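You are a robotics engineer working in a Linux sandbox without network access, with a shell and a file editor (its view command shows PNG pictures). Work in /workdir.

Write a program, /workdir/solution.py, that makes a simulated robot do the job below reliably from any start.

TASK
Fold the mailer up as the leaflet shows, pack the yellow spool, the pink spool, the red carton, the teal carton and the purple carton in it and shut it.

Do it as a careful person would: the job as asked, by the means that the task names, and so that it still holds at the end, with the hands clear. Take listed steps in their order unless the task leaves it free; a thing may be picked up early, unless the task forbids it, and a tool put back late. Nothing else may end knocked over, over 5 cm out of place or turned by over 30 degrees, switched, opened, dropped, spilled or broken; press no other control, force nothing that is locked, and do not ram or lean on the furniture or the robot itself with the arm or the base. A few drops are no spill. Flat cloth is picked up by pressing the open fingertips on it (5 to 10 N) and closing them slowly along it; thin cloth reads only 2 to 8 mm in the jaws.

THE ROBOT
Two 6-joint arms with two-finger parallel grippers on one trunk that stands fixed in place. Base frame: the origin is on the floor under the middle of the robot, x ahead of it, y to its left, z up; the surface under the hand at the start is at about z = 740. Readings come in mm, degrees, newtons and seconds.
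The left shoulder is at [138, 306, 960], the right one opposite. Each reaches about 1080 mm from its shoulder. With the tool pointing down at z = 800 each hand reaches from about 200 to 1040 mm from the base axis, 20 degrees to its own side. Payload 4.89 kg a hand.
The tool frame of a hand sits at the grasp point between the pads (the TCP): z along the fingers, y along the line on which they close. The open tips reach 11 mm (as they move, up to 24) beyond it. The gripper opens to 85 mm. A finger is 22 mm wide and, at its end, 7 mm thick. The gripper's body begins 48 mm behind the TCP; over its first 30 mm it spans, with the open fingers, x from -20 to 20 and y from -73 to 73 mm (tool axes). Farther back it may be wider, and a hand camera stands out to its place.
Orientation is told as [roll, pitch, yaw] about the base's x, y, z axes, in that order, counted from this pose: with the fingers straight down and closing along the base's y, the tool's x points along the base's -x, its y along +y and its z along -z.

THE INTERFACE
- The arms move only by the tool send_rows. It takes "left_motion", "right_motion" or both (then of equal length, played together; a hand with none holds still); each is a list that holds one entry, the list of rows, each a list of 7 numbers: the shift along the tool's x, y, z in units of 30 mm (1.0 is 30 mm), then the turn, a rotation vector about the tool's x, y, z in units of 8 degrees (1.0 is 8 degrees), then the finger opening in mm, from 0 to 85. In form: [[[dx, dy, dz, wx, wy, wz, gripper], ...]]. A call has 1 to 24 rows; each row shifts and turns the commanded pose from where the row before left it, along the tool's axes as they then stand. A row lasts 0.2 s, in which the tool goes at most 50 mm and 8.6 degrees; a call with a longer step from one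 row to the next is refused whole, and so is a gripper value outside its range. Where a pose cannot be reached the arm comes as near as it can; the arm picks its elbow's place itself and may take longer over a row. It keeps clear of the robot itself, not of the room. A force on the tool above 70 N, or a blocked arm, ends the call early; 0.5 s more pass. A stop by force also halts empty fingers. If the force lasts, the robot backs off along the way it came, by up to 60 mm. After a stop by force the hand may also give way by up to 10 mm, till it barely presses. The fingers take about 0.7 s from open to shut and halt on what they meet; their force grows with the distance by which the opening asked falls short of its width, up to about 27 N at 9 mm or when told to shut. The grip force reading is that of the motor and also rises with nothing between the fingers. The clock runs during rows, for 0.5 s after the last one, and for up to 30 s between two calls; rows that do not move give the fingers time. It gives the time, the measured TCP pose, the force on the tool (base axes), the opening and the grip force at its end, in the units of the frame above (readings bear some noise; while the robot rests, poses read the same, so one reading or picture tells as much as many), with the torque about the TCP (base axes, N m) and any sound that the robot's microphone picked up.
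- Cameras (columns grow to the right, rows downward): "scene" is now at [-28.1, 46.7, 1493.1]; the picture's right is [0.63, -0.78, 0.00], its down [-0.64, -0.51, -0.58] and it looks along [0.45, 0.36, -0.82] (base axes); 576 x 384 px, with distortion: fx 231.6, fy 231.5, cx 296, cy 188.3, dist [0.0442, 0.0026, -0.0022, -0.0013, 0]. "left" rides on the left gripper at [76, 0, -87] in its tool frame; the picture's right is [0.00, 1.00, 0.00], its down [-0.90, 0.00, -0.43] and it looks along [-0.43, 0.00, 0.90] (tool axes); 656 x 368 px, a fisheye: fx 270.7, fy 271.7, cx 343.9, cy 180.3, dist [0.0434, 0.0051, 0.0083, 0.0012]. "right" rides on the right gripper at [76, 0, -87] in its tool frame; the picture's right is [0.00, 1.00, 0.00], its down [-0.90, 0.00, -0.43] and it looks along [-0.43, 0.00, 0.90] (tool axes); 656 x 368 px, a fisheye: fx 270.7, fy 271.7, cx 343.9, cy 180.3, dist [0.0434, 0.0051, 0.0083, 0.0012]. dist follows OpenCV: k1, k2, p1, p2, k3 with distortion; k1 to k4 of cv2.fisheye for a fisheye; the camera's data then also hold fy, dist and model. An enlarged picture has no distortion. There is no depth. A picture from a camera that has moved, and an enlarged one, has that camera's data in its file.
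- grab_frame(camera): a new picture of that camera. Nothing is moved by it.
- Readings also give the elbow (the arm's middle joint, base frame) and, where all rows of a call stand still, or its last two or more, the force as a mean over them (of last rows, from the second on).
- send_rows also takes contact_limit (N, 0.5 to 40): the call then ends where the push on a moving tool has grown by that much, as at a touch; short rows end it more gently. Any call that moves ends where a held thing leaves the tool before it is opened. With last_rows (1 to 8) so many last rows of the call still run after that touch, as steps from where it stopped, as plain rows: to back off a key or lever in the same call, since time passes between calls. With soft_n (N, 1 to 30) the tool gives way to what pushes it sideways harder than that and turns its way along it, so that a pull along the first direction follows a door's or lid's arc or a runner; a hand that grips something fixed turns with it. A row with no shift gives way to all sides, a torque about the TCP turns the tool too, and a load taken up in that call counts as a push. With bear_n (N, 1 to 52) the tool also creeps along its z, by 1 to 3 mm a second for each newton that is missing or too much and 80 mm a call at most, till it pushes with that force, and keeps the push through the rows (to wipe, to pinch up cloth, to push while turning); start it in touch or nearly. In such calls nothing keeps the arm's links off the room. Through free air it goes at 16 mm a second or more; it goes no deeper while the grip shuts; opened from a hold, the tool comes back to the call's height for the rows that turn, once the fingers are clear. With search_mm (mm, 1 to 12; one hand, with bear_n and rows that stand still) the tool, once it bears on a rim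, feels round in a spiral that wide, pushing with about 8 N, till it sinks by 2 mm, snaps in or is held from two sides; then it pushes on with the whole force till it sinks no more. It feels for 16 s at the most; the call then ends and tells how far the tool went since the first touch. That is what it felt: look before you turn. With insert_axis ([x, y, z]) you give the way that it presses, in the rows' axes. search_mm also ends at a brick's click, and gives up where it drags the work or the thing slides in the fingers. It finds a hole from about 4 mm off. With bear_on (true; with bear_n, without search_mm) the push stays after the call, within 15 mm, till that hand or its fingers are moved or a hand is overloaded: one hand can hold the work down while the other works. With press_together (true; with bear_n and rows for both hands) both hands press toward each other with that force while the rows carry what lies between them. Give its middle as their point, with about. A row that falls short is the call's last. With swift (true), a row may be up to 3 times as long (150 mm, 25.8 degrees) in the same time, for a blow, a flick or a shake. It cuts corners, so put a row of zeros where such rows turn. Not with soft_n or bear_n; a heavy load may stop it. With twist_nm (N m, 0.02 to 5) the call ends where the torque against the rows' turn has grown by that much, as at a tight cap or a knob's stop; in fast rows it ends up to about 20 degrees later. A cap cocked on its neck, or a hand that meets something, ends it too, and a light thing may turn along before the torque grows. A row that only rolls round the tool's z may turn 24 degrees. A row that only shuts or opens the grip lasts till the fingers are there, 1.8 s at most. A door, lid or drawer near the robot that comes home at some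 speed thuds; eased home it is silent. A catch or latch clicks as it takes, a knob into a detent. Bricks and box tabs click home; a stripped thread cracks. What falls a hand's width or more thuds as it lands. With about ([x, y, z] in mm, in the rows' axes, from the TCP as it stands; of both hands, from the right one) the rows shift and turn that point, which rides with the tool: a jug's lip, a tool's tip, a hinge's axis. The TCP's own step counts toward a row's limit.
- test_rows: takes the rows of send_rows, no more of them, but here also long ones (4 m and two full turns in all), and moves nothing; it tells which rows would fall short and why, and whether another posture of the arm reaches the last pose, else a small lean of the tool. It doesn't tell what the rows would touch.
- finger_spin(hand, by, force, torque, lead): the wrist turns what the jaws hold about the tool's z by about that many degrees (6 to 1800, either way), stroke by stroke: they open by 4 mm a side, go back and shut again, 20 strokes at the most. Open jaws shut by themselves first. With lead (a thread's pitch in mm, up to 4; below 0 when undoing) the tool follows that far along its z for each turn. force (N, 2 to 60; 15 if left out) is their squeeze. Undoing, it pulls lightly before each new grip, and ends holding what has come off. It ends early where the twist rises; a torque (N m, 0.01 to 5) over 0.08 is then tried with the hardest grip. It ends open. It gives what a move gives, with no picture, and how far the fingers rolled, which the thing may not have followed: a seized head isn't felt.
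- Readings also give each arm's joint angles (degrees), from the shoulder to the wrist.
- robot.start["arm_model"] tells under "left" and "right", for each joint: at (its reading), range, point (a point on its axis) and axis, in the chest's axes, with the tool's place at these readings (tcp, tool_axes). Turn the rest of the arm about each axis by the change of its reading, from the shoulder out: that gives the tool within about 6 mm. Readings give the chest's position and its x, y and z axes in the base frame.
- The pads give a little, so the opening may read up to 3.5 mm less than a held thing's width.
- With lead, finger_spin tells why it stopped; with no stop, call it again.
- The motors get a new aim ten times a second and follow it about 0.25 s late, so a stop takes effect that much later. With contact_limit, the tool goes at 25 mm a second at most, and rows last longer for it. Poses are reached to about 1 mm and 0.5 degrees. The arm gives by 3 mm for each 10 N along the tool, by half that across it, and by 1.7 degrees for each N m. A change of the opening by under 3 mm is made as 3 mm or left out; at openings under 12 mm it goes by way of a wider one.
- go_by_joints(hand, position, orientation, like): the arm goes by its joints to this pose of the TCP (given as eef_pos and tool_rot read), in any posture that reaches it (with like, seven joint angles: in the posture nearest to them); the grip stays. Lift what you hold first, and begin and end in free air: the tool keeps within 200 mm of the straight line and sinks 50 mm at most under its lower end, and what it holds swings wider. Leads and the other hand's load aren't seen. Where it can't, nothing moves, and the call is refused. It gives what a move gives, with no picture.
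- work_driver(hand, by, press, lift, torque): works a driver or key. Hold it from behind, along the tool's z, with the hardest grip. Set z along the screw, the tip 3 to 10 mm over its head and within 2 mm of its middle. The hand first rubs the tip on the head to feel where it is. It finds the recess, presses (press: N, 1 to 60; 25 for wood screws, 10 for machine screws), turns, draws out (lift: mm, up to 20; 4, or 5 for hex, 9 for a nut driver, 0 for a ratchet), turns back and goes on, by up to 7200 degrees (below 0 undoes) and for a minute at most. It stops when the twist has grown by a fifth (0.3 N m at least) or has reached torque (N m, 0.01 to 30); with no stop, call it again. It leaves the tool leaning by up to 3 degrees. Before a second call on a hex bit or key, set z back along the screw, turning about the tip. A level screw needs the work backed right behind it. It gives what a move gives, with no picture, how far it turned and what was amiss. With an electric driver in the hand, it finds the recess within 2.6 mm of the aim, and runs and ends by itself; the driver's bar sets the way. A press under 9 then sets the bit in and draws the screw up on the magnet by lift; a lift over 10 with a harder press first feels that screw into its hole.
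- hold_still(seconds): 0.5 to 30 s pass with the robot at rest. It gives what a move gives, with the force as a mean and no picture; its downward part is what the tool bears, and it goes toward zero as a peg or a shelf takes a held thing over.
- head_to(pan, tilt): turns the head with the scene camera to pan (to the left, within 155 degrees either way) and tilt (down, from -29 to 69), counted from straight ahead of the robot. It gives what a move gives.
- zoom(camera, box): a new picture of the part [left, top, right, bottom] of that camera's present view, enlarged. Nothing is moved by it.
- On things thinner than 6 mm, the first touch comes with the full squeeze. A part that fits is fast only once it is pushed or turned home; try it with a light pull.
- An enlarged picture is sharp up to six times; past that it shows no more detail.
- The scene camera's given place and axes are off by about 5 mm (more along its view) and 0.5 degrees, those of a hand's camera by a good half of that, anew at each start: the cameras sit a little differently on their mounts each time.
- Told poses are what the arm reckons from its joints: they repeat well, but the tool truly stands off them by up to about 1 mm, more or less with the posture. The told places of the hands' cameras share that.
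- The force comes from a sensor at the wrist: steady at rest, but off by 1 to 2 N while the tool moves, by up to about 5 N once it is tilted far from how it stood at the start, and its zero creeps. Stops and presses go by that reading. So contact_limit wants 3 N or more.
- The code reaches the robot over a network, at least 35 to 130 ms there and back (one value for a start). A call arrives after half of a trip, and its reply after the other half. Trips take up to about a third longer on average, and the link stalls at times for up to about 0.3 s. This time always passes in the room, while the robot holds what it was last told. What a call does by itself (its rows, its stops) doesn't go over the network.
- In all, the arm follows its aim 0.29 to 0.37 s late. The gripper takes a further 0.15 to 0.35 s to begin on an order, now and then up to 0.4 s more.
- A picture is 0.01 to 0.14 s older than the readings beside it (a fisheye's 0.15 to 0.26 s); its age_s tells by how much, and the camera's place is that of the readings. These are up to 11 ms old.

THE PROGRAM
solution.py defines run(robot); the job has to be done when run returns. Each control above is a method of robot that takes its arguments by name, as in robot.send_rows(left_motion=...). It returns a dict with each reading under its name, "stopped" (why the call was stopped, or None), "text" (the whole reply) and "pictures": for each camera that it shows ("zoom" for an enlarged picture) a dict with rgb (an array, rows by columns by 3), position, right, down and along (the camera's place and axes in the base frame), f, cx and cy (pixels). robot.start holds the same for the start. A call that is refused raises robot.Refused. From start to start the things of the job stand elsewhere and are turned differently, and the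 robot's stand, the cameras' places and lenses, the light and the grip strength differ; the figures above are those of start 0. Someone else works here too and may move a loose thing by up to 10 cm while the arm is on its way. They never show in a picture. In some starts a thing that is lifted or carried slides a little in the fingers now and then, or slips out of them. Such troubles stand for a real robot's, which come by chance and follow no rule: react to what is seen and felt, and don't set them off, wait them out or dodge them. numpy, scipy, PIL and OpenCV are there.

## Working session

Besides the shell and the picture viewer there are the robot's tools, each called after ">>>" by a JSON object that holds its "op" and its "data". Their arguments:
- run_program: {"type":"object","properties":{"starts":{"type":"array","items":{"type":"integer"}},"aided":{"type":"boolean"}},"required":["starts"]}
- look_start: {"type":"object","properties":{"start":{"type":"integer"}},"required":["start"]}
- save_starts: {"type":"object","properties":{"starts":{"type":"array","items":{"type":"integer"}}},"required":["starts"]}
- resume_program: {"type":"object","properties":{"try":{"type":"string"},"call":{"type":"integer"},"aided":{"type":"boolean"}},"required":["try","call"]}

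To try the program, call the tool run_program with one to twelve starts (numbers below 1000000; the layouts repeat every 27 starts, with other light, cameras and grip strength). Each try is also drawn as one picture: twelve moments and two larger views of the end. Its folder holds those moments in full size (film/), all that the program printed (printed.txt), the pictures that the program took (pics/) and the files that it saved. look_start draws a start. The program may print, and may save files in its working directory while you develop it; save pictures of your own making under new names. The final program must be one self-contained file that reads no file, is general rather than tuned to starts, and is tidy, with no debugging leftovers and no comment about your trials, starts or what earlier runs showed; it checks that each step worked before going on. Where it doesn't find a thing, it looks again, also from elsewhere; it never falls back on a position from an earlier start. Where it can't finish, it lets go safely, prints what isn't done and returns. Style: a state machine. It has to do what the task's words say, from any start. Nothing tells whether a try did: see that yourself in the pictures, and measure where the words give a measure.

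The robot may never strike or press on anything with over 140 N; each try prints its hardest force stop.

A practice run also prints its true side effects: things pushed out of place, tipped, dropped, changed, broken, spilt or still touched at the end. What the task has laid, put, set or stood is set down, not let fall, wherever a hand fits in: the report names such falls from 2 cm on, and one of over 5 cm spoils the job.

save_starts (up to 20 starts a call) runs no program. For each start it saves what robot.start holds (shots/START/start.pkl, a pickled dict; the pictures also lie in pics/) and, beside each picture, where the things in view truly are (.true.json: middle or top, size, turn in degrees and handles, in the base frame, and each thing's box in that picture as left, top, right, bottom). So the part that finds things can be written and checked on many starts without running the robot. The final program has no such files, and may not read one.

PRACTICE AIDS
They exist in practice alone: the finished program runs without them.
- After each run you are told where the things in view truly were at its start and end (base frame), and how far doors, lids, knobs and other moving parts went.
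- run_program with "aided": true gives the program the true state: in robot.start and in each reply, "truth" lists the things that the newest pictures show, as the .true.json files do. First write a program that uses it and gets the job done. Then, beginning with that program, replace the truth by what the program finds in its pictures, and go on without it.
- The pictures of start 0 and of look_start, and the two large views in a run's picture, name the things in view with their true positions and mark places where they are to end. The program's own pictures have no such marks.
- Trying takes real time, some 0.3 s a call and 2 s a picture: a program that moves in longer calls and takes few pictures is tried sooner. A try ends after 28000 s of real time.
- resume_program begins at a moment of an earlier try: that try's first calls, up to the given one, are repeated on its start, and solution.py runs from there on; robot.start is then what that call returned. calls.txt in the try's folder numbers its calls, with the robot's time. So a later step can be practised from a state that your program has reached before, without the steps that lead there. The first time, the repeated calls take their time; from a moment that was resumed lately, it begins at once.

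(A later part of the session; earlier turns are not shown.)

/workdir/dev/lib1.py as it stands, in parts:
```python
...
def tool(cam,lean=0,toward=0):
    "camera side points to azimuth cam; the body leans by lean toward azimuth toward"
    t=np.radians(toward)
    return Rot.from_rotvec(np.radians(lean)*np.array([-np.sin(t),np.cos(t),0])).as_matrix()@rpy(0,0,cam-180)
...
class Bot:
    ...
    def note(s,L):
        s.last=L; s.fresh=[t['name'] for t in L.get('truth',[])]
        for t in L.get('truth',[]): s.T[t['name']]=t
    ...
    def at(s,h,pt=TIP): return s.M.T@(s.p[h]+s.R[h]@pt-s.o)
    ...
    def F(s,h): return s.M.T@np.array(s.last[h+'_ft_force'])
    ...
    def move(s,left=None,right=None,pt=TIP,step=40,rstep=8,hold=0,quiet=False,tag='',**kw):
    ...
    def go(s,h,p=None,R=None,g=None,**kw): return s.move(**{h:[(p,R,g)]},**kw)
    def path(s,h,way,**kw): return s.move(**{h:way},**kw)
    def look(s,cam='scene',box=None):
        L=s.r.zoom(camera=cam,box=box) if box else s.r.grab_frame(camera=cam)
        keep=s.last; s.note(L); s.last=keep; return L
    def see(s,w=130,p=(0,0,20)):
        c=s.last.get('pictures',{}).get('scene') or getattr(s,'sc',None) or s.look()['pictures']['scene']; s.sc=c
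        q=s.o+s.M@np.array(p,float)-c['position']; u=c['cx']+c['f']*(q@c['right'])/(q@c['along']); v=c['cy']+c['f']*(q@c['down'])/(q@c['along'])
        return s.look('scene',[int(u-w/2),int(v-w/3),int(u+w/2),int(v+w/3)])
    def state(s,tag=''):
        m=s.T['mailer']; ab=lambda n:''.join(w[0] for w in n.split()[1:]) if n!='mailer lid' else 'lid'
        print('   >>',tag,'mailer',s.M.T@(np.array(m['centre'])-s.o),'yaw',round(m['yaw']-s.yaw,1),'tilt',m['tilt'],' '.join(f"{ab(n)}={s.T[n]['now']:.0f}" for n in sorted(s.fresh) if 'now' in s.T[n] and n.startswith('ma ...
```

>>> {"op": "run_program", "data": {"starts": [14], "aided": true}}

```text
start 14: the program ran to its end; ended at 46 s after 33 calls; force stops 0; side effects: order box is still touched; picture: runs/006_start14/film.png
truly, at the start (base frame, mm): mailer middle [426.0, 31.0, 741.0], turned -87.0 degrees; yellow spool middle [546.0, 274.0, 748.0], turned 2.0 degrees; mailer inside top [428.0, 31.0, 743.0], turned -87.0 degrees; pink spool middle [309.0, 229.0, 748.0], turned -6.0 degrees; red carton middle [454.0, -235.0, 748.0], turned -16.0 degrees; teal carton middle [366.0, -307.0, 748.0], turned 8.0 degrees; purple carton middle [548.0, -317.0, 748.0], turned 27.0 degrees; leaflet middle [776.0, 353.0, 873.0], turned -92.0 degrees; mailer left lid wing middle [609.0, 155.0, 741.0], turned to 0.0 degrees (shut 90.0, open 0.0); mailer left back ear middle [515.0, 161.0, 741.0], turned to 0.0 degrees (shut 90.0, open 0.0); mailer left side middle [420.0, 156.0, 741.0], turned to 0.0 degrees (shut 90.0, open 0.0); mailer lid middle [612.0, 40.0, 741.0], turned to -0.0 degrees (shut 90.0, open 0.0); mailer back wall middle [522.0, 35.0, 741.0], turned to -0.0 degrees (shut 90.0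, open 0.0); mailer lid flap middle [698.0, 44.0, 741.0], turned to 0.0 degrees (shut 90.0, open 0.0); red bead pot middle [515.0, 510.0, 753.0], turned -90.0 degrees; mailer left front ear middle [322.0, 151.0, 741.0], turned to -0.0 degrees (shut 90.0, open 0.0)
truly, at the end (base frame, mm): mailer middle [427.0, 28.0, 741.0], turned -87.0 degrees; yellow spool middle [546.0, 274.0, 748.0], turned 2.0 degrees; mailer inside top [429.0, 28.0, 743.0], turned -87.0 degrees; pink spool middle [309.0, 229.0, 748.0], turned -6.0 degrees; red carton middle [454.0, -235.0, 748.0], turned -16.0 degrees; teal carton middle [366.0, -307.0, 748.0], turned 8.0 degrees; purple carton middle [548.0, -317.0, 748.0], turned 27.0 degrees; mailer right side middle [433.0, -97.0, 742.0], turned to 0.9 degrees (shut 90.0, open 0.0); mailer left side middle [421.0, 154.0, 742.0], turned to 0.0 degrees (shut 90.0, open 0.0); mailer right back ear middle [528.0, -93.0, 742.0], turned to 0.0 degrees (shut 90.0, open 0.0); mailer right front ear middle [336.0, -102.0, 742.0], turned to 0.0 degrees (shut 90.0, open 0.0); mailer front wall middle [331.0, 24.0, 742.0], turned to 0.0 degrees (shut 90.0, open 0.0); mailer back wall middle [523.0, 33.0, 741.0], turned to 0.0 degrees (shut 90.0, open 0.0); mailer left back ear middle [516.0, 158.0, 742.0], turned to 0.0 degrees (shut 90.0, open 0.0); mailer left front ear middle [324.0, 149.0, 742.0], turned to 0.0 degrees (shut 90.0, open 0.0); mailer wall top middle [304.0, 22.0, 742.0], turned to -0.0 degrees (shut 90.0, open 0.0)
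truly, parts that move: mailer left lid wing turns from 90 (shut) to 0 (open) degrees: 0 at the start, 0 to 0 on the way, 0 at the end; mailer left back ear turns from 90 (shut) to 0 (open) degrees: 0 at the start, 0 to 0 on the way, 0 at the end; mailer left side turns from 90 (shut) to 0 (open) degrees: 0 at the start, 0 to 0 on the way, 0 at the end; mailer lid turns from 90 (shut) to 0 (open) degrees: -0 at the start, -0 to -0 on the way, -0 at the end; mailer back wall turns from 90 (shut) to 0 (open) degrees: -0 at the start, -0 to -0 on the way, 0 at the end; mailer lid flap turns from 90 (shut) to 0 (open) degrees: 0 at the start, 0 to 0 on the way, 0 at the end; mailer left front ear turns from 90 (shut) to 0 (open) degrees: -0 at the start, -0 to -0 on the way, 0 at the end; mailer right side turns from 90 (shut) to 0 (open) degrees: 0 at the start, 0 to 3.9 on the way, 0.9 at the end
changed
edge 15.1s r cmd[145.   -0.    0.2] got[153.5  -0.    0.1] F[ 0.3 -0.   0.1] w0.0 stopped in row 7 (right hand): the force on the tool changed
load 16.3s r cmd[151.5   0.    0.2] got[151.7  -0.2   0.3] F[2.1 0.4 0.1] w0.0 
 17.2s r cmd[151.5   0.    2.2] got[151.7  -0.5   1.3] F[ 0.7  0.3 -0.4] w0.0 
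   >>  mailer [2.  0.9 1. ] yaw 0.0 tilt 0 bw=0 fw=0 lbe=0 lfe=0 ls=0 rbe=0 rfe=0 rs=1 wt=-0
 18.1s r cmd[151.4   0.    4.2] got[151.7  -0.    3.9] F[ 0.2  0.4 -0.4] w0.0 
   >>  mailer [2.  0.9 1. ] yaw 0.0 tilt 0 bw=0 fw=0 lbe=0 lfe=0 ls=0 rbe=0 rfe=0 rs=1 wt=-0
   >> released mailer [2.  0.9 1. ] yaw 0.0 tilt 0 bw=0 fw=0 lbe=0 lfe=0 ls=0 rbe=0 rfe=0 rs=1 wt=-0
===== outer face
table 27.3s r cmd[158.   0.  -6.] got[158.1  -0.4   0. ] F[0.2 0.1 0.3] w0.0 stopped in row 8 (right hand): the force on the tool changed
edge 29.2s r cmd[145.  -0.   0.] got[153.8  -0.8   0. ] F[-0.  -0.2  1.7] w0.0 stopped in row 7 (right hand): the force on the tool changed
load 30.4s r cmd[151.8  -0.    0. ] got[152.5   0.1  -0.1] F[0.2 0.2 0. ] w0.0 
 31.3s r cmd[151.7   0.    2. ] got[152.2   0.7   2.5] F[ 0.1 -0.1  0.4] w0.0 
   >>  mailer [3.  0.8 1. ] yaw 0.0 tilt 0 bw=0 fw=0 lbe=0 lfe=0 ls=0 rbe=0 rfe=0 rs=1 wt=-0
 32.2s r cmd[151.6   0.    4. ] got[152.2   0.4   3.9] F[-0.2  0.5  0.4] w0.0 
   >>  mailer [3.  0.8 1. ] yaw 0.0 tilt 0 bw=0 fw=0 lbe=0 lfe=0 ls=0 rbe=0 rfe=0 rs=1 wt=-0
   >> released mailer [3.  0.8 1. ] yaw 0.0 tilt 0 bw=0 fw=0 lbe=0 lfe=0 ls=0 rbe=0 rfe=0 rs=1 wt=-0
===== inner face
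table 39.2s r cmd[158.   0.  -6.] got[158.4   0.4   0.1] F[0.  0.1 0.2] w85.3 stopped in row 8 (right hand): the force on the tool changed
edge 41.1s r cmd[145.   -0.    0.1] got[154.    0.1   0.1] F[ 0.3  0.6 -0.4] w85.3 stopped in row 7 (right hand): the force on the tool changed
load 42.2s r cmd[151.    0.    0.1] got[152.1   0.1   0. ] F[ 0.3  0.1 -0.3] w85.3 
 43.2s r cmd[151.    0.    2.1] got[152.    0.2   1.8] F[ 0.7  0.5 -0.8] w85.3 
   >>  mailer [3.  0.8 1. ] yaw 0.0 tilt 0 bw=0 fw=0 lbe=0 lfe=0 ls=0 rbe=0 rfe=0 rs=2 wt=-0
 44.1s r cmd[150.8  -0.    4.1] got[151.7   0.2   3.8] F[ 3.4 -1.6 -1.4] w85.3 
   >>  mailer [3.  0.8 1. ] yaw 0.0 tilt 0 bw=0 fw=0 lbe=0 lfe=0 ls=0 rbe=0 rfe=0 rs=4 wt=-0
 45.0s r cmd[150.6  -0.    6.1] got[151.4   0.2   5.9] F[ 0.1 -0.3 -0.2] w85.3 
   >>  mailer [3.  0.8 1. ] yaw 0.0 tilt 0 bw=0 fw=0 lbe=0 lfe=0 ls=0 rbe=0 rfe=0 rs=1 wt=-0
   >> released mailer [3.  0.8 1. ] yaw 0.0 tilt 0 bw=0 fw=0 lbe=0 lfe=0 ls=0 rbe=0 rfe=0 rs=1 wt=-0
```

```bash
cd /workdir; cat > dev/pr <<'E'
#!/bin/bash
# print the head of the last run's output that the tool reply leaves out
cd /workdir; f=$(ls -d runs/* | tail -1)/printed.txt; n=$(wc -c < $f); [ $n -gt 3000 ] && head -c $((n-2900)) $f; echo; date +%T
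E
chmod +x dev/pr; dev/pr
```

```text
 3.1s l cmd[-40.   0. 120.] got[-39.9   0.1 120.2] F[ 0.3  0.4 -0.7] w0.0 
 3.1s r cmd[175.   0. 120.] got[175.1  -0.2 120. ] F[0.3 0.1 0
02:37:30
```

```bash
cd /workdir; cat > dev/e2.py <<'E'
def trial(b,name,R,g,pt,y,force,dz,n,z0=0.3):
    print('=====',name)
    b.go('right',(165,y,60),pt=pt,quiet=True); b.go('right',(160,y,60),R,g,pt=pt,quiet=True,hold=3); b.go('right',(156,y,6),pt=pt,quiet=True)
    b.go('right',(154,y,z0),pt=pt,hold=1,quiet=True)
    x=151
    while x>140:
        b.go('right',(x,y,z0),pt=pt,hold=1,tag='load',quiet=True)
        if b.F('right')[0]>force: break
        x-=max(.7,min(1.5,(force-b.F('right')[0])/5))
    b.go('right',pt=pt,tag='loaded')
    r=x-101.5
    for i in range(1,n+1):
        z=dz*i; b.go('right',(101.5+math.sqrt(r*r-z*z),y,z0+z),pt=pt,step=4); print('      rs',b.T['mailer right side']['now'],'left',b.F('left'))
        if b.T['mailer right side']['now']<z*.4 and i>1: break
    b.go('right',b.at('right',pt)+[20,0,0],pt=pt,quiet=True,step=10); b.state('released')
def run(robot):
    b=Bot(robot)
    b.move(left=[((-40,0,120),tool(-90,10,180),0)],right=[((175,0,120),tool(0),0)],quiet=True)
    b.go('left',(-40,0,8),quiet=True); b.go('left',(-40,0,-4),step=3,hold=2,tag='hold')
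    b.see(); b.state()
    trial(b,'inner face',tool(-90,4,0),85,np.array([0,-42.5,11]),0,10,2.5,7)
    trial(b,'x face',tool(0),0,np.array([-11,0,23.8]),0,10,2.5,7)
E
dev/mk dev/e2.py
```

```text
03:04:38
```

>>> {"op": "run_program", "data": {"starts": [14], "aided": true}}

```text
start 14: the program ran to its end; ended at 54 s after 45 calls; force stops 0; side effects: order box is still touched; picture: runs/007_start14/film.png
truly, at the start (base frame, mm): mailer middle [426.0, 31.0, 741.0], turned -87.0 degrees; yellow spool middle [546.0, 274.0, 748.0], turned 2.0 degrees; mailer inside top [428.0, 31.0, 743.0], turned -87.0 degrees; pink spool middle [309.0, 229.0, 748.0], turned -6.0 degrees; red carton middle [454.0, -235.0, 748.0], turned -16.0 degrees; teal carton middle [366.0, -307.0, 748.0], turned 8.0 degrees; purple carton middle [548.0, -317.0, 748.0], turned 27.0 degrees; leaflet middle [776.0, 353.0, 873.0], turned -92.0 degrees; mailer left lid wing middle [609.0, 155.0, 741.0], turned to 0.0 degrees (shut 90.0, open 0.0); mailer left back ear middle [515.0, 161.0, 741.0], turned to 0.0 degrees (shut 90.0, open 0.0); mailer left side middle [420.0, 156.0, 741.0], turned to 0.0 degrees (shut 90.0, open 0.0); mailer lid middle [612.0, 40.0, 741.0], turned to -0.0 degrees (shut 90.0, open 0.0); mailer back wall middle [522.0, 35.0, 741.0], turned to -0.0 degrees (shut 90.0, open 0.0); mailer lid flap middle [698.0, 44.0, 741.0], turned to 0.0 degrees (shut 90.0, open 0.0); red bead pot middle [515.0, 510.0, 753.0], turned -90.0 degrees; mailer left front ear middle [322.0, 151.0, 741.0], turned to -0.0 degrees (shut 90.0, open 0.0)
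truly, at the end (base frame, mm): mailer middle [427.0, 32.0, 741.0], turned -87.0 degrees; yellow spool middle [546.0, 274.0, 748.0], turned 2.0 degrees; mailer inside top [428.0, 32.0, 743.0], turned -87.0 degrees; pink spool middle [309.0, 229.0, 748.0], turned -6.0 degrees; red carton middle [454.0, -235.0, 748.0], turned -16.0 degrees; teal carton middle [366.0, -307.0, 748.0], turned 8.0 degrees; purple carton middle [548.0, -317.0, 748.0], turned 27.0 degrees; mailer right side middle [433.0, -93.0, 745.0], turned to 7.3 degrees (shut 90.0, open 0.0); mailer left side middle [421.0, 158.0, 742.0], turned to 0.0 degrees (shut 90.0, open 0.0); mailer front wall middle [331.0, 27.0, 742.0], turned to 0.0 degrees (shut 90.0, open 0.0); mailer back wall middle [522.0, 37.0, 741.0], turned to 0.0 degrees (shut 90.0, open 0.0); mailer right back ear middle [528.0, -89.0, 745.0], turned to 0.0 degrees (shut 90.0, open 0.0); mailer right front ear middle [335.0, -98.0, 745.0], turned to -0.0 degrees (shut 90.0, open 0.0); mailer left back ear middle [516.0, 162.0, 742.0], turned to 0.0 degrees (shut 90.0, open 0.0); mailer left front ear middle [323.0, 153.0, 742.0], turned to 0.0 degrees (shut 90.0, open 0.0); mailer wall top middle [304.0, 26.0, 742.0], turned to -0.0 degrees (shut 90.0, open 0.0)
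truly, parts that move: mailer left lid wing turns from 90 (shut) to 0 (open) degrees: 0 at the start, 0 to 0 on the way, 0 at the end; mailer left back ear turns from 90 (shut) to 0 (open) degrees: 0 at the start, 0 to 0 on the way, 0 at the end; mailer left side turns from 90 (shut) to 0 (open) degrees: 0 at the start, 0 to 0 on the way, 0 at the end; mailer lid turns from 90 (shut) to 0 (open) degrees: -0 at the start, -0 to -0 on the way, -0 at the end; mailer back wall turns from 90 (shut) to 0 (open) degrees: -0 at the start, -0 to -0 on the way, 0 at the end; mailer lid flap turns from 90 (shut) to 0 (open) degrees: 0 at the start, 0 to 0 on the way, 0 at the end; mailer left front ear turns from 90 (shut) to 0 (open) degrees: -0 at the start, -0 to -0 on the way, 0 at the end; mailer right side turns from 90 (shut) to 0 (open) degrees: 0 at the start, 0 to 25.2 on the way, 7.3 at the end
hold 6.3s l cmd[-40.   0.  -4.] got[-39.5   0.2   3.1] F[-1.9 -4.  18.1] w0.0 
   >>  mailer [0. 0. 1.] yaw 0.0 tilt 0 bw=0 fw=-0 iw=-0 lbe=0 lfe=0 ls=0 rbe=0 rs=0 wt=-0
===== inner face
loaded 23.9s r cmd[143.8  -0.    0.3] got[148.    0.1   0. ] F[11.3  0.5  0.8] w85.5 
 24.8s r cmd[143.7  -0.    2.8] got[147.7   0.1   2.9] F[11.4  0.1 -0.6] w85.5 
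      rs 3.2 left [-5.  -2.8 17.6]
 25.8s r cmd[143.5   0.    5.3] got[147.4   0.2   5.7] F[11.3 -0.2 -0.5] w85.5 
      rs 6.6 left [-5.1 -2.8 17.9]
 26.7s r cmd[143.1   0.    7.8] got[146.8   0.3   7.6] F[11.7 -0.4 -0.9] w85.5 
      rs 8.8 left [-5.5 -2.5 17.8]
 27.6s r cmd[142.6  -0.   10.3] got[146.6   0.4   9.9] F[10.6  0.  -1.2] w85.5 
      rs 12.0 left [-5.8 -2.7 18. ]
 28.5s r cmd[141.9   0.   12.8] got[145.9   0.4  12.4] F[10.2  0.6 -1.4] w85.5 
      rs 14.9 left [-5.6 -2.3 18.1]
 29.4s r cmd[141.    0.   15.3] got[145.1   0.5  14.7] F[ 9.8  0.6 -1. ] w85.5 
      rs 17.8 left [-5.5 -2.5 17.7]
 30.4s r cmd[140.    0.   17.8] got[143.6   0.4  17.9] F[11.1  2.3  0.2] w85.5 
      rs 21.9 left [-5.9 -2.6 17.7]
   >> released mailer [-0.9  1.1  1. ] yaw 0.0 tilt 0 bw=0 fw=0 lbe=0 lfe=0 ls=0 rbe=0 rfe=-0 rs=5 wt=-0
===== x face
loaded 46.2s r cmd[145.1  -0.    0.3] got[148.4  -0.3   0.3] F[9.8 1.2 0.6] w0.0 
 47.1s r cmd[145.    0.    2.8] got[148.1  -0.5   1.8] F[9.5 0.8 0.4] w0.0 
      rs 7.1 left [-4.9 -1.2 17.9]
 48.0s r cmd[144.8   0.    5.3] got[147.7  -0.3   4.3] F[ 9.4  0.  -0.2] w0.0 
      rs 10.0 left [-5.  -1.6 18.4]
 49.0s r cmd[144.5  -0.    7.8] got[147.5  -0.4   6.8] F[ 8.6  0.6 -0.2] w0.0 
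      rs 12.9 left [-5.2 -1.6 18.4]
 49.9s r cmd[143.9  -0.   10.3] got[146.8  -0.2   9.4] F[ 8.2  1.4 -1. ] w0.0 
      rs 16.3 left [-5.5 -1.6 18.4]
 50.8s r cmd[143.3  -0.   12.8] got[146.2  -0.3  11.7] F[ 8.2  1.3 -0.8] w0.0 
      rs 19.0 left [-5.2 -1.6 18.6]
 51.7s r cmd[142.4   0.   15.3] got[145.3  -0.2  13.9] F[ 7.2  1.3 -1.6] w0.0 
      rs 21.9 left [-5.  -1.6 17.9]
 52.6s r cmd[141.4  -0.   17.8] got[144.3  -0.4  16.3] F[ 8.4  1.2 -0.7] w0.0 
      rs 25.2 left [-5.6 -1.7 18. ]
   >> released mailer [-0.9  1.1  1. ] yaw 0.0 tilt 0 bw=0 fw=0 lbe=0 lfe=0 ls=0 rbe=0 rfe=-0 rs=7 wt=-0
```

```bash
cd /workdir; dev/pr
```

```text
03:06:19
```

```bash
cd /workdir
cat > dev/e3.py <<'E'
def V(*a): return np.array(a,float)
Z=V(0,0,1)
def az(u): return math.degrees(math.atan2(u[1],u[0]))
def load(b,h,hinge,u,L,force,off=11,z0=.3):
    P=lambda r,z:hinge+u*(r+off)+Z*z
    b.path(h,[(P(L+6,8),),(P(L+4,z0),)],hold=1,quiet=True,step=30)
    r=L-force/5
    while r>L-12:
        b.go(h,P(r,z0),hold=1,quiet=True); f=b.F(h)@u
        if f>force*.85: break
        r-=max(.8,min(2.5,(force-f)/3.3))
    print('loaded at',round(r-L,1),'F',round(f,1))
    return r
def arc(hinge,u,r0,r1,a1,off=11,z0=.3,da=5):
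    return [(hinge+u*(off+r*math.cos(math.radians(a)))+Z*(z0+r*math.sin(math.radians(a))),) for a in np.arange(da,a1+.1,da) for r in [r0+(r1-r0)*max(0,(a-20)/(a1-20))]]
def push_pt(hinge,u,a,z=34,off=11):
    t=math.radians(a); return hinge+u*(off+(z-1.5)/math.tan(t)+1.5/math.sin(t))+Z*z
def run(robot):
    b=Bot(robot)
    b.move(left=[((-40,0,120),tool(-90,10,180),0)],right=[((175,0,120),tool(0),0)],quiet=True)
    b.go('left',(-40,0,8),quiet=True); b.go('left',(-40,0,-4),step=3,hold=2,tag='hold')
    b.see(); b.state()
    hg,u=V(101.5,0,0),V(1,0,0)
    r=load(b,'right',hg,u,48.2,10)
    b.path('right',arc(hg,u,r,46,45),hold=1); b.state()
    for a in (90,105,115):
        b.go('right',push_pt(hg,u,a),step=6,hold=2,tag=str(a)); b.see(); b.state()
        b.go('right',(150,0,34),step=10,hold=1,quiet=True); b.state('released')
        b.note(robot.hold_still(seconds=5)); b.state('5s')
    b.note(robot.hold_still(seconds=20)); b.see(); b.state('25s')
    # front ear
    e=V(101.5,-68.2,0)
    def ear(a,r=38):
        t=math.radians(a); d=V(math.sin(t)*-1,-math.cos(t),0); n=V(math.cos(t),-math.sin(t),0)
        return (e+d*r+n*12.5+Z*14,tool(az(n)))
    b.path('right',[((150,-106,14),)],hold=1)
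    b.path('right',[ear(a) for a in range(0,91,10)],hold=1,step=8); b.see(); b.state()
    b.path('right',[ear(a) for a in range(80,49,-10)],hold=1,step=8); b.state('released')
    b.path('right',[ear(a) for a in range(60,111,10)],hold=1,step=8); b.state()
    b.path('right',[ear(a) for a in range(100,59,-10)],hold=1,step=8);  b.see(); b.state('released')
E
dev/mk dev/e3.py
```

```text
03:08:32
```

>>> {"op": "run_program", "data": {"starts": [14], "aided": true}}

```text
start 14: the program ran to its end; ended at 81 s after 30 calls; force stops 0; side effects: order box is still touched; picture: runs/008_start14/film.png
truly, at the start (base frame, mm): mailer middle [426.0, 31.0, 741.0], turned -87.0 degrees; yellow spool middle [546.0, 274.0, 748.0], turned 2.0 degrees; mailer inside top [428.0, 31.0, 743.0], turned -87.0 degrees; pink spool middle [309.0, 229.0, 748.0], turned -6.0 degrees; red carton middle [454.0, -235.0, 748.0], turned -16.0 degrees; teal carton middle [366.0, -307.0, 748.0], turned 8.0 degrees; purple carton middle [548.0, -317.0, 748.0], turned 27.0 degrees; leaflet middle [776.0, 353.0, 873.0], turned -92.0 degrees; mailer left lid wing middle [609.0, 155.0, 741.0], turned to 0.0 degrees (shut 90.0, open 0.0); mailer left back ear middle [515.0, 161.0, 741.0], turned to 0.0 degrees (shut 90.0, open 0.0); mailer left side middle [420.0, 156.0, 741.0], turned to 0.0 degrees (shut 90.0, open 0.0); mailer lid middle [612.0, 40.0, 741.0], turned to -0.0 degrees (shut 90.0, open 0.0); mailer back wall middle [522.0, 35.0, 741.0], turned to -0.0 degrees (shut 90.0, open 0.0); mailer lid flap middle [698.0, 44.0, 741.0], turned to 0.0 degrees (shut 90.0, open 0.0); red bead pot middle [515.0, 510.0, 753.0], turned -90.0 degrees; mailer left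 front ear middle [322.0, 151.0, 741.0], turned to -0.0 degrees (shut 90.0, open 0.0)
truly, at the end (base frame, mm): mailer middle [427.0, 31.0, 741.0], turned -87.0 degrees; yellow spool middle [546.0, 274.0, 748.0], turned 2.0 degrees; mailer inside top [428.0, 31.0, 743.0], turned -87.0 degrees; pink spool middle [309.0, 229.0, 748.0], turned -6.0 degrees; red carton middle [454.0, -235.0, 748.0], turned -16.0 degrees; teal carton middle [366.0, -307.0, 748.0], turned 8.0 degrees; purple carton middle [548.0, -317.0, 748.0], turned 27.0 degrees; mailer right front ear middle [335.0, -99.0, 742.0], turned to -0.0 degrees (shut 90.0, open 0.0); mailer front wall middle [331.0, 27.0, 742.0], turned to 0.0 degrees (shut 90.0, open 0.0); mailer left side middle [421.0, 157.0, 742.0], turned to 0.0 degrees (shut 90.0, open 0.0); mailer wall top middle [303.0, 26.0, 742.0], turned to -0.0 degrees (shut 90.0, open 0.0); mailer inner wall middle [277.0, 24.0, 742.0], turned to -0.0 degrees (shut 90.0, open 0.0); mailer back wall middle [522.0, 35.0, 741.0], turned to 0.0 degrees (shut 90.0, open 0.0); mailer right side middle [432.0, -94.0, 742.0], turned to 0.1 degrees (shut 90.0, open 0.0); mailer left back ear middle [516.0, 161.0, 742.0], turned to 0.0 degrees (shut 90.0, open 0.0); mailer left front ear middle [324.0, 152.0, 742.0], turned to 0.0 degrees (shut 90.0, open 0.0)
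truly, parts that move: mailer left lid wing turns from 90 (shut) to 0 (open) degrees: 0 at the start, 0 to 0 on the way, 0 at the end; mailer left back ear turns from 90 (shut) to 0 (open) degrees: 0 at the start, 0 to 0 on the way, 0 at the end; mailer left side turns from 90 (shut) to 0 (open) degrees: 0 at the start, 0 to 0 on the way, 0 at the end; mailer lid turns from 90 (shut) to 0 (open) degrees: -0 at the start, -0 to -0 on the way, -0 at the end; mailer back wall turns from 90 (shut) to 0 (open) degrees: -0 at the start, -0 to -0 on the way, 0 at the end; mailer lid flap turns from 90 (shut) to 0 (open) degrees: 0 at the start, 0 to 0 on the way, 0 at the end; mailer left front ear turns from 90 (shut) to 0 (open) degrees: -0 at the start, -0 to -0 on the way, 0 at the end; mailer right side turns from 90 (shut) to 0 (open) degrees: 0 at the start, 0 to 0.1 on the way, 0.1 at the end
hold 6.3s l cmd[-40.   0.  -4.] got[-39.5   0.3   2.9] F[-2.5 -4.1 18.3] w0.0 
   >>  mailer [0. 0. 1.] yaw 0.0 tilt 0 bw=0 fw=0 iw=-0 lbe=0 lfe=0 ls=0 rbe=0 rs=0 wt=-0
loaded at -3.0 F 9.6
 13.5s r cmd[145.    0.   32.8] got[145.2  -0.7  32.6] F[ 0.1  0.4 -0.2] w0.0 
   >>  mailer [-1.   0.1  1. ] yaw 0.0 tilt 0 bw=0 fw=0 lbe=0 lfe=0 ls=0 rbe=0 rfe=0 rs=0 wt=-0
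90 15.8s r cmd[114.  -0.  34.] got[113.4   0.1  34.2] F[0.  0.1 0.3] w0.0 
   >>  mailer [-1.   0.1  1. ] yaw 0.0 tilt 0 bw=0 fw=0 lbe=0 lfe=0 ls=0 rbe=0 rfe=0 rs=0 wt=-0
   >> released mailer [-1.   0.1  1. ] yaw 0.0 tilt 0 bw=0 fw=0 lbe=0 lfe=0 ls=0 rbe=0 rfe=0 rs=0 wt=-0
   >> 5s mailer [0. 0. 1.] yaw 0.0 tilt 0 bw=0 fw=0 lbe=0 lfe=0 ls=0 rbe=0 rfe=0 rs=0 wt=-0
105 26.0s r cmd[105.3   0.   34. ] got[104.4  -0.9  34. ] F[0.2 0.4 0. ] w0.0 
   >>  mailer [0. 0. 1.] yaw 0.0 tilt 0 bw=0 fw=0 lbe=0 lfe=0 ls=0 rbe=0 rfe=0 rs=0 wt=-0
   >> released mailer [0. 0. 1.] yaw 0.0 tilt 0 bw=0 fw=0 lbe=0 lfe=0 ls=0 rbe=0 rfe=0 rs=0 wt=-0
   >> 5s mailer [0. 0. 1.] yaw 0.0 tilt 0 bw=0 fw=0 lbe=0 lfe=0 ls=0 rbe=0 rfe=0 rs=0 wt=-0
115 36.6s r cmd[99.  0. 34.] got[97.8  0.2 33.7] F[-0.1  0.2  0. ] w0.0 
   >>  mailer [0. 0. 1.] yaw 0.0 tilt 0 bw=0 fw=0 lbe=0 lfe=0 ls=0 rbe=0 rfe=0 rs=0 wt=-0
   >> released mailer [0. 0. 1.] yaw 0.0 tilt 0 bw=0 fw=0 lbe=0 lfe=0 ls=0 rbe=0 rfe=0 rs=0 wt=-0
   >> 5s mailer [0. 0. 1.] yaw 0.0 tilt 0 bw=0 fw=0 lbe=0 lfe=0 ls=0 rbe=0 rfe=0 rs=0 wt=-0
   >> 25s mailer [0. 0. 1.] yaw 0.0 tilt 0 bw=0 fw=0 lbe=0 lfe=0 ls=0 rbe=0 rfe=0 rs=0 wt=-0
 66.7s r cmd[ 150. -106.   14.] got[ 149.1 -106.5   13.8] F[-0.3  0.4 -0.1] w0.0 
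 72.2s r cmd[ 63.5 -80.7  14. ] got[ 62.2 -80.7  14.1] F[-0.1 -0.2 -0.3] w0.0 
   >>  mailer [0.1 1.  1. ] yaw 0.0 tilt 0 bw=0 fw=0 iw=-0 lbe=0 lfe=0 ls=0 rfe=0 rs=0 wt=-0
 74.9s r cmd[  80.4 -102.2   14. ] got[  79.5 -102.    14. ] F[-0.1  0.1 -0.1] w0.0 
   >> released mailer [0.1 1.  1. ] yaw 0.0 tilt 0 bw=0 fw=0 iw=-0 lbe=0 lfe=0 ls=0 rfe=0 rs=0 wt=-0
 78.3s r cmd[ 61.5 -66.9  14. ] got[ 60.5 -66.9  14. ] F[-0.3  0.2 -0.3] w0.0 
   >>  mailer [0.1 1.  1. ] yaw 0.0 tilt 0 bw=0 fw=0 iw=-0 lbe=0 lfe=0 ls=0 rfe=-0 rs=0 wt=-0
 81.3s r cmd[ 74.8 -98.   14. ] got[ 73.6 -97.3  13.4] F[0.  0.3 0. ] w0.0 
   >> released mailer [0.1 1.  1. ] yaw 0.0 tilt 0 bw=0 fw=0 iw=-0 lbe=0 lfe=0 ls=0 rfe=-0 rs=0 wt=-0
```

```bash
cd /workdir; python3 - <<'E'
s=open('dev/e3.py').read()
s=s.replace("off=11","off=6.5").replace("z0=.3","z0=-.5").replace("right=[((175,0,120),tool(0),0)]","right=[((175,0,120),tool(-90),0)]").replace("(-40,0,","(-60,0,")
s=s.replace("""    b.path('right',arc(hg,u,r,46,45),hold=1); b.state()
""","""    b.path('right',arc(hg,u,r,46,45),hold=1); b.state()
    if b.T['mailer right side']['now']<20: return
""").replace("b.path('right',[((150,-106,14),)],hold=1)","b.path('right',[((150,-106,34),tool(0)),((150,-106,14),)],hold=1)").replace("seconds=20","seconds=10")
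open('dev/e3.py','w').write(s)
E
dev/mk dev/e3.py
```

```text
03:11:14
```

>>> {"op": "run_program", "data": {"starts": [14], "aided": true}}

```text
start 14: the program ran to its end; ended at 15 s after 11 calls; force stops 0; side effects: order box is still touched; picture: runs/009_start14/film.png
truly, at the start (base frame, mm): mailer middle [426.0, 31.0, 741.0], turned -87.0 degrees; yellow spool middle [546.0, 274.0, 748.0], turned 2.0 degrees; mailer inside top [428.0, 31.0, 743.0], turned -87.0 degrees; pink spool middle [309.0, 229.0, 748.0], turned -6.0 degrees; red carton middle [454.0, -235.0, 748.0], turned -16.0 degrees; teal carton middle [366.0, -307.0, 748.0], turned 8.0 degrees; purple carton middle [548.0, -317.0, 748.0], turned 27.0 degrees; leaflet middle [776.0, 353.0, 873.0], turned -92.0 degrees; mailer left lid wing middle [609.0, 155.0, 741.0], turned to 0.0 degrees (shut 90.0, open 0.0); mailer left back ear middle [515.0, 161.0, 741.0], turned to 0.0 degrees (shut 90.0, open 0.0); mailer left side middle [420.0, 156.0, 741.0], turned to 0.0 degrees (shut 90.0, open 0.0); mailer lid middle [612.0, 40.0, 741.0], turned to -0.0 degrees (shut 90.0, open 0.0); mailer back wall middle [522.0, 35.0, 741.0], turned to -0.0 degrees (shut 90.0, open 0.0); mailer lid flap middle [698.0, 44.0, 741.0], turned to 0.0 degrees (shut 90.0, open 0.0); red bead pot middle [515.0, 510.0, 753.0], turned -90.0 degrees; mailer left front ear middle [322.0, 151.0, 741.0], turned to -0.0 degrees (shut 90.0, open 0.0)
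truly, at the end (base frame, mm): mailer middle [426.0, 31.0, 741.0], turned -87.0 degrees; yellow spool middle [546.0, 274.0, 748.0], turned 2.0 degrees; mailer inside top [428.0, 31.0, 743.0], turned -87.0 degrees; pink spool middle [309.0, 229.0, 748.0], turned -6.0 degrees; red carton middle [454.0, -235.0, 748.0], turned -16.0 degrees; teal carton middle [366.0, -307.0, 748.0], turned 8.0 degrees; purple carton middle [548.0, -317.0, 748.0], turned 27.0 degrees; mailer right side middle [432.0, -94.0, 746.0], turned to 11.1 degrees (shut 90.0, open 0.0); mailer left side middle [420.0, 157.0, 741.0], turned to 0.0 degrees (shut 90.0, open 0.0); mailer right back ear middle [527.0, -89.0, 746.0], turned to 0.0 degrees (shut 90.0, open 0.0); mailer right front ear middle [335.0, -98.0, 746.0], turned to 0.0 degrees (shut 90.0, open 0.0); mailer left back ear middle [515.0, 161.0, 742.0], turned to 0.0 degrees (shut 90.0, open 0.0); mailer left front ear middle [323.0, 152.0, 742.0], turned to -0.0 degrees (shut 90.0, open 0.0); mailer front wall middle [331.0, 27.0, 742.0], turned to 0.0 degrees (shut 90.0, open 0.0); mailer back wall middle [522.0, 36.0, 741.0], turned to 0.0 degrees (shut 90.0, open 0.0); mailer wall top middle [303.0, 25.0, 742.0], turned to -0.0 degrees (shut 90.0, open 0.0)
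truly, parts that move: mailer left lid wing turns from 90 (shut) to 0 (open) degrees: 0 at the start, 0 to 0 on the way, 0 at the end; mailer left back ear turns from 90 (shut) to 0 (open) degrees: 0 at the start, 0 to 0 on the way, 0 at the end; mailer left side turns from 90 (shut) to 0 (open) degrees: 0 at the start, 0 to 0 on the way, 0 at the end; mailer lid turns from 90 (shut) to 0 (open) degrees: -0 at the start, -0 to -0 on the way, -0 at the end; mailer back wall turns from 90 (shut) to 0 (open) degrees: -0 at the start, -0 to -0 on the way, 0 at the end; mailer lid flap turns from 90 (shut) to 0 (open) degrees: 0 at the start, 0 to 0 on the way, 0 at the end; mailer left front ear turns from 90 (shut) to 0 (open) degrees: -0 at the start, -0 to -0 on the way, -0 at the end; mailer right side turns from 90 (shut) to 0 (open) degrees: 0 at the start, 0 to 11.1 on the way, 11.1 at the end
hold 5.4s l cmd[-60.   0.  -4.] got[-59.9   0.4   2.9] F[-1.7 -3.3 19.2] w0.0 
   >>  mailer [0. 0. 1.] yaw 0.0 tilt 0 bw=0 fw=-0 iw=-0 lbe=0 lfe=0 ls=0 rbe=0 rs=0 wt=-0
loaded at -5.2 F 10.6
 14.8s r cmd[140.5  -0.   32. ] got[140.5  -0.4  32.4] F[ 0.   0.5 -0.3] w0.0 
   >>  mailer [0. 0. 1.] yaw 0.0 tilt 0 bw=0 fw=0 lbe=0 lfe=-0 ls=0 rbe=0 rfe=0 rs=11 wt=-0
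```

```bash
cd /workdir; cat > dev/prim.py <<'E'
def V(*a): return np.array(a,float)
Z=V(0,0,1)
def az(u): return math.degrees(math.atan2(u[1],u[0]))
def dirv(a): return V(math.cos(math.radians(a)),math.sin(math.radians(a)),0)
sin=lambda a:math.sin(math.radians(a)); cos=lambda a:math.cos(math.radians(a)); tan=lambda a:math.tan(math.radians(a))
def tipz(g): return float(np.interp(g,[0,15,40,60,85],[23.8,23.6,22,18.6,11]))
def pad(R,u,g=85):
    "inner tip edge of the finger that stands on side u"
    return V(0,np.sign(R[:,1]@u)*g/2,tipz(g))
def lift(b,h,hinge,u,L,R,force=10,a1=30,z0=0.):
    pt=pad(R,u); P=lambda r,a:hinge+u*r*cos(a)+Z*(z0+r*sin(a))
    b.path(h,[(P(L+8,0)+Z*60,R,85),(P(L+6,0)+Z*8,),(P(L+4,0),)],pt=pt,hold=1,quiet=True,step=30)
    r=L-force/5
    while r>L-12:
        b.go(h,P(r,0),hold=1,quiet=True,pt=pt); f=b.F(h)@u
        if f>force*.85: break
        r-=max(.8,min(2.5,(force-f)/3.))
    print('loaded at',round(r-L,1),'F',round(f,1))
    b.path(h,[(P(r,a),) for a in np.linspace(0,a1,9)[1:]],pt=pt,hold=1,tag='lifted'); b.state()
    return pt
def fold(b,h,hinge,u,L,R,pt,rest=12,z=34):
    C=lambda a,dr=0,dz=-9:hinge+u*((L+dr)*cos(a)+1.5*sin(a))+Z*max(1,L*sin(a)+dz)
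    b.path(h,[(C(28,3,0),),(C(rest,5),)]+[(C(a,-1),) for a in range(rest,61,6)],pt=pt,step=8,hold=1,tag='folded'); b.state()
def push_pt(hinge,u,a,z=34):
    return hinge+u*((z-1.5)/tan(a)+1.5/sin(a))+Z*z
def hold(b,h,p,R,depth=7):
    b.path(h,[(V(*p,70),R,0),(V(*p,8),)],quiet=True); b.go(h,V(*p,3-depth),step=4,hold=1,tag='hold')
E
cat > dev/e4.py <<'E'
def run(robot):
    b=Bot(robot)
    b.move(left=[((-85,0,120),tool(-90,20,180),0)],right=[((110,0,120),tool(-90),85)],quiet=True)
    hold(b,'left',(-85,0),tool(-90,20,180))
    b.see(); b.state()
    hg,u=V(101.5,0,0),V(1,0,0); R=tool(-90,4,0)
    pt=lift(b,'right',hg,u,48.2,R); fold(b,'right',hg,u,48.2,R,pt)
    if b.T['mailer right side']['now']<40: return
    for a in (90,105,112):
        b.go('right',push_pt(hg,u,a),pt=pt,step=6,hold=2,tag=str(a)); b.see(); b.state()
        b.go('right',(140,0,34),pt=pt,step=10,hold=1,quiet=True); b.state('released')
        b.note(robot.hold_still(seconds=5)); b.state('5s')
    b.note(robot.hold_still(seconds=10)); b.see(); b.state('15s')
    e=V(101.5,-68.2,0)
    def ear(a,r=38):
        d=V(-sin(a),-cos(a),0); n=V(cos(a),-sin(a),0)
        return (e+d*r+n*12.5+Z*14,tool(az(n)))
    b.go('right',(140,0,80),pt=pt,quiet=True)
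    b.path('right',[((150,-106,80),tool(0),0),((150,-106,14),)],hold=1)
    b.path('right',[ear(a) for a in range(0,91,10)],hold=1,step=8); b.see(); b.state()
    b.path('right',[ear(a) for a in range(80,49,-10)],hold=1,step=8); b.state('released')
    b.path('right',[ear(a) for a in range(60,111,10)],hold=1,step=8); b.state()
    b.path('right',[ear(a) for a in range(100,59,-10)],hold=1,step=8);  b.see(); b.state('released')
E
dev/mk dev/prim.py dev/e4.py
```

```text
03:13:04
```

>>> {"op": "run_program", "data": {"starts": [14], "aided": true}}

```text
start 14: the program ran to its end; ended at 20 s after 13 calls; force stops 0; side effects: order box is still touched; picture: runs/010_start14/film.png
truly, at the start (base frame, mm): mailer middle [426.0, 31.0, 741.0], turned -87.0 degrees; yellow spool middle [546.0, 274.0, 748.0], turned 2.0 degrees; mailer inside top [428.0, 31.0, 743.0], turned -87.0 degrees; pink spool middle [309.0, 229.0, 748.0], turned -6.0 degrees; red carton middle [454.0, -235.0, 748.0], turned -16.0 degrees; teal carton middle [366.0, -307.0, 748.0], turned 8.0 degrees; purple carton middle [548.0, -317.0, 748.0], turned 27.0 degrees; leaflet middle [776.0, 353.0, 873.0], turned -92.0 degrees; mailer left lid wing middle [609.0, 155.0, 741.0], turned to 0.0 degrees (shut 90.0, open 0.0); mailer left back ear middle [515.0, 161.0, 741.0], turned to 0.0 degrees (shut 90.0, open 0.0); mailer left side middle [420.0, 156.0, 741.0], turned to 0.0 degrees (shut 90.0, open 0.0); mailer lid middle [612.0, 40.0, 741.0], turned to -0.0 degrees (shut 90.0, open 0.0); mailer back wall middle [522.0, 35.0, 741.0], turned to -0.0 degrees (shut 90.0, open 0.0); mailer lid flap middle [698.0, 44.0, 741.0], turned to 0.0 degrees (shut 90.0,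 open 0.0); red bead pot middle [515.0, 510.0, 753.0], turned -90.0 degrees; mailer left front ear middle [322.0, 151.0, 741.0], turned to -0.0 degrees (shut 90.0, open 0.0)
truly, at the end (base frame, mm): mailer middle [426.0, 31.0, 741.0], turned -87.0 degrees; yellow spool middle [546.0, 274.0, 748.0], turned 2.0 degrees; mailer inside top [428.0, 31.0, 743.0], turned -87.0 degrees; pink spool middle [309.0, 229.0, 748.0], turned -6.0 degrees; red carton middle [454.0, -235.0, 748.0], turned -16.0 degrees; teal carton middle [366.0, -307.0, 748.0], turned 8.0 degrees; purple carton middle [548.0, -317.0, 748.0], turned 27.0 degrees; mailer left side middle [420.0, 156.0, 741.0], turned to 0.0 degrees (shut 90.0, open 0.0); mailer right side middle [432.0, -95.0, 741.0], turned to -0.0 degrees (shut 90.0, open 0.0); mailer left back ear middle [515.0, 160.0, 741.0], turned to 0.0 degrees (shut 90.0, open 0.0); mailer left front ear middle [323.0, 151.0, 742.0], turned to -0.0 degrees (shut 90.0, open 0.0); mailer right back ear middle [527.0, -90.0, 742.0], turned to 0.0 degrees (shut 90.0, open 0.0); mailer right front ear middle [335.0, -99.0, 742.0], turned to 0.0 degrees (shut 90.0, open 0.0); mailer front wall middle [331.0, 26.0, 742.0], turned to 0.0 degrees (shut 90.0, open 0.0); mailer back wall middle [522.0, 35.0, 741.0], turned to 0.0 degrees (shut 90.0, open 0.0); mailer wall top middle [303.0, 25.0, 742.0], turned to -0.0 degrees (shut 90.0, open 0.0)
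truly, parts that move: mailer left lid wing turns from 90 (shut) to 0 (open) degrees: 0 at the start, 0 to 0 on the way, 0 at the end; mailer left back ear turns from 90 (shut) to 0 (open) degrees: 0 at the start, 0 to 0 on the way, 0 at the end; mailer left side turns from 90 (shut) to 0 (open) degrees: 0 at the start, 0 to 0 on the way, 0 at the end; mailer lid turns from 90 (shut) to 0 (open) degrees: -0 at the start, -0 to -0 on the way, -0 at the end; mailer back wall turns from 90 (shut) to 0 (open) degrees: -0 at the start, -0 to -0 on the way, 0 at the end; mailer lid flap turns from 90 (shut) to 0 (open) degrees: 0 at the start, 0 to 0 on the way, 0 at the end; mailer left front ear turns from 90 (shut) to 0 (open) degrees: -0 at the start, -0 to -0 on the way, -0 at the end; mailer right side turns from 90 (shut) to 0 (open) degrees: 0 at the start, 0 to 0 on the way, -0 at the end
hold 5.5s l cmd[-85.   0.  -4.] got[-85.2  -0.2   3.5] F[-0.7 -3.5 19.4] w0.0 
   >>  mailer [0. 0. 1.] yaw 0.0 tilt 0 bw=0 fw=0 lbe=0 lfe=0 ls=0 rbe=0 rfe=0 rs=-0 wt=-0
loaded at -13.5 F 3.5
lifted 16.0s r cmd[131.5  -0.   17.3] got[131.6  -0.3  17.5] F[ 0.   0.2 -0.6] w85.3 
   >>  mailer [0. 0. 1.] yaw 0.0 tilt 0 bw=0 fw=0 lbe=0 lfe=0 ls=0 rbe=0 rfe=0 rs=-0 wt=-0
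folded 19.9s r cmd[126.4  -0.   32.7] got[126.3  -0.7  33. ] F[-0.2  0.  -0.2] w85.3 
   >>  mailer [0. 0. 1.] yaw 0.0 tilt 0 bw=0 fw=0 lbe=0 lfe=-0 ls=0 rbe=0 rfe=0 rs=-0 wt=-0
```

```bash
cd /workdir; cat > dev/e5.py <<'E'
def run(robot):
    b=Bot(robot)
    b.move(left=[((-85,0,120),tool(-90,20,180),0)],right=[((110,0,120),tool(-90),85)],quiet=True)
    hold(b,'left',(-85,0),tool(-90,20,180))
    hinge,u=V(101.5,0,0),V(1,0,0); R=tool(-90,4,0); L=48.2; h='right'; z0=0
    pt=pad(R,u); P=lambda r,a:hinge+u*r*cos(a)+Z*(z0+r*sin(a))
    b.path(h,[(P(L+8,0)+Z*60,R,85),(P(L+6,0)+Z*8,),(P(L+4,0),)],pt=pt,hold=1,step=30)
    b.look('right',[150,180,330,330])
    for r in (-2,-4,-6,-8):
        b.go(h,P(L+r,0),hold=1,pt=pt); print(b.last['right_wrist_torque'],b.last['right_tool_rot']);b.look('right',[150,180,330,330])
E
dev/mk dev/prim.py dev/e5.py
```

```text
03:14:27
```

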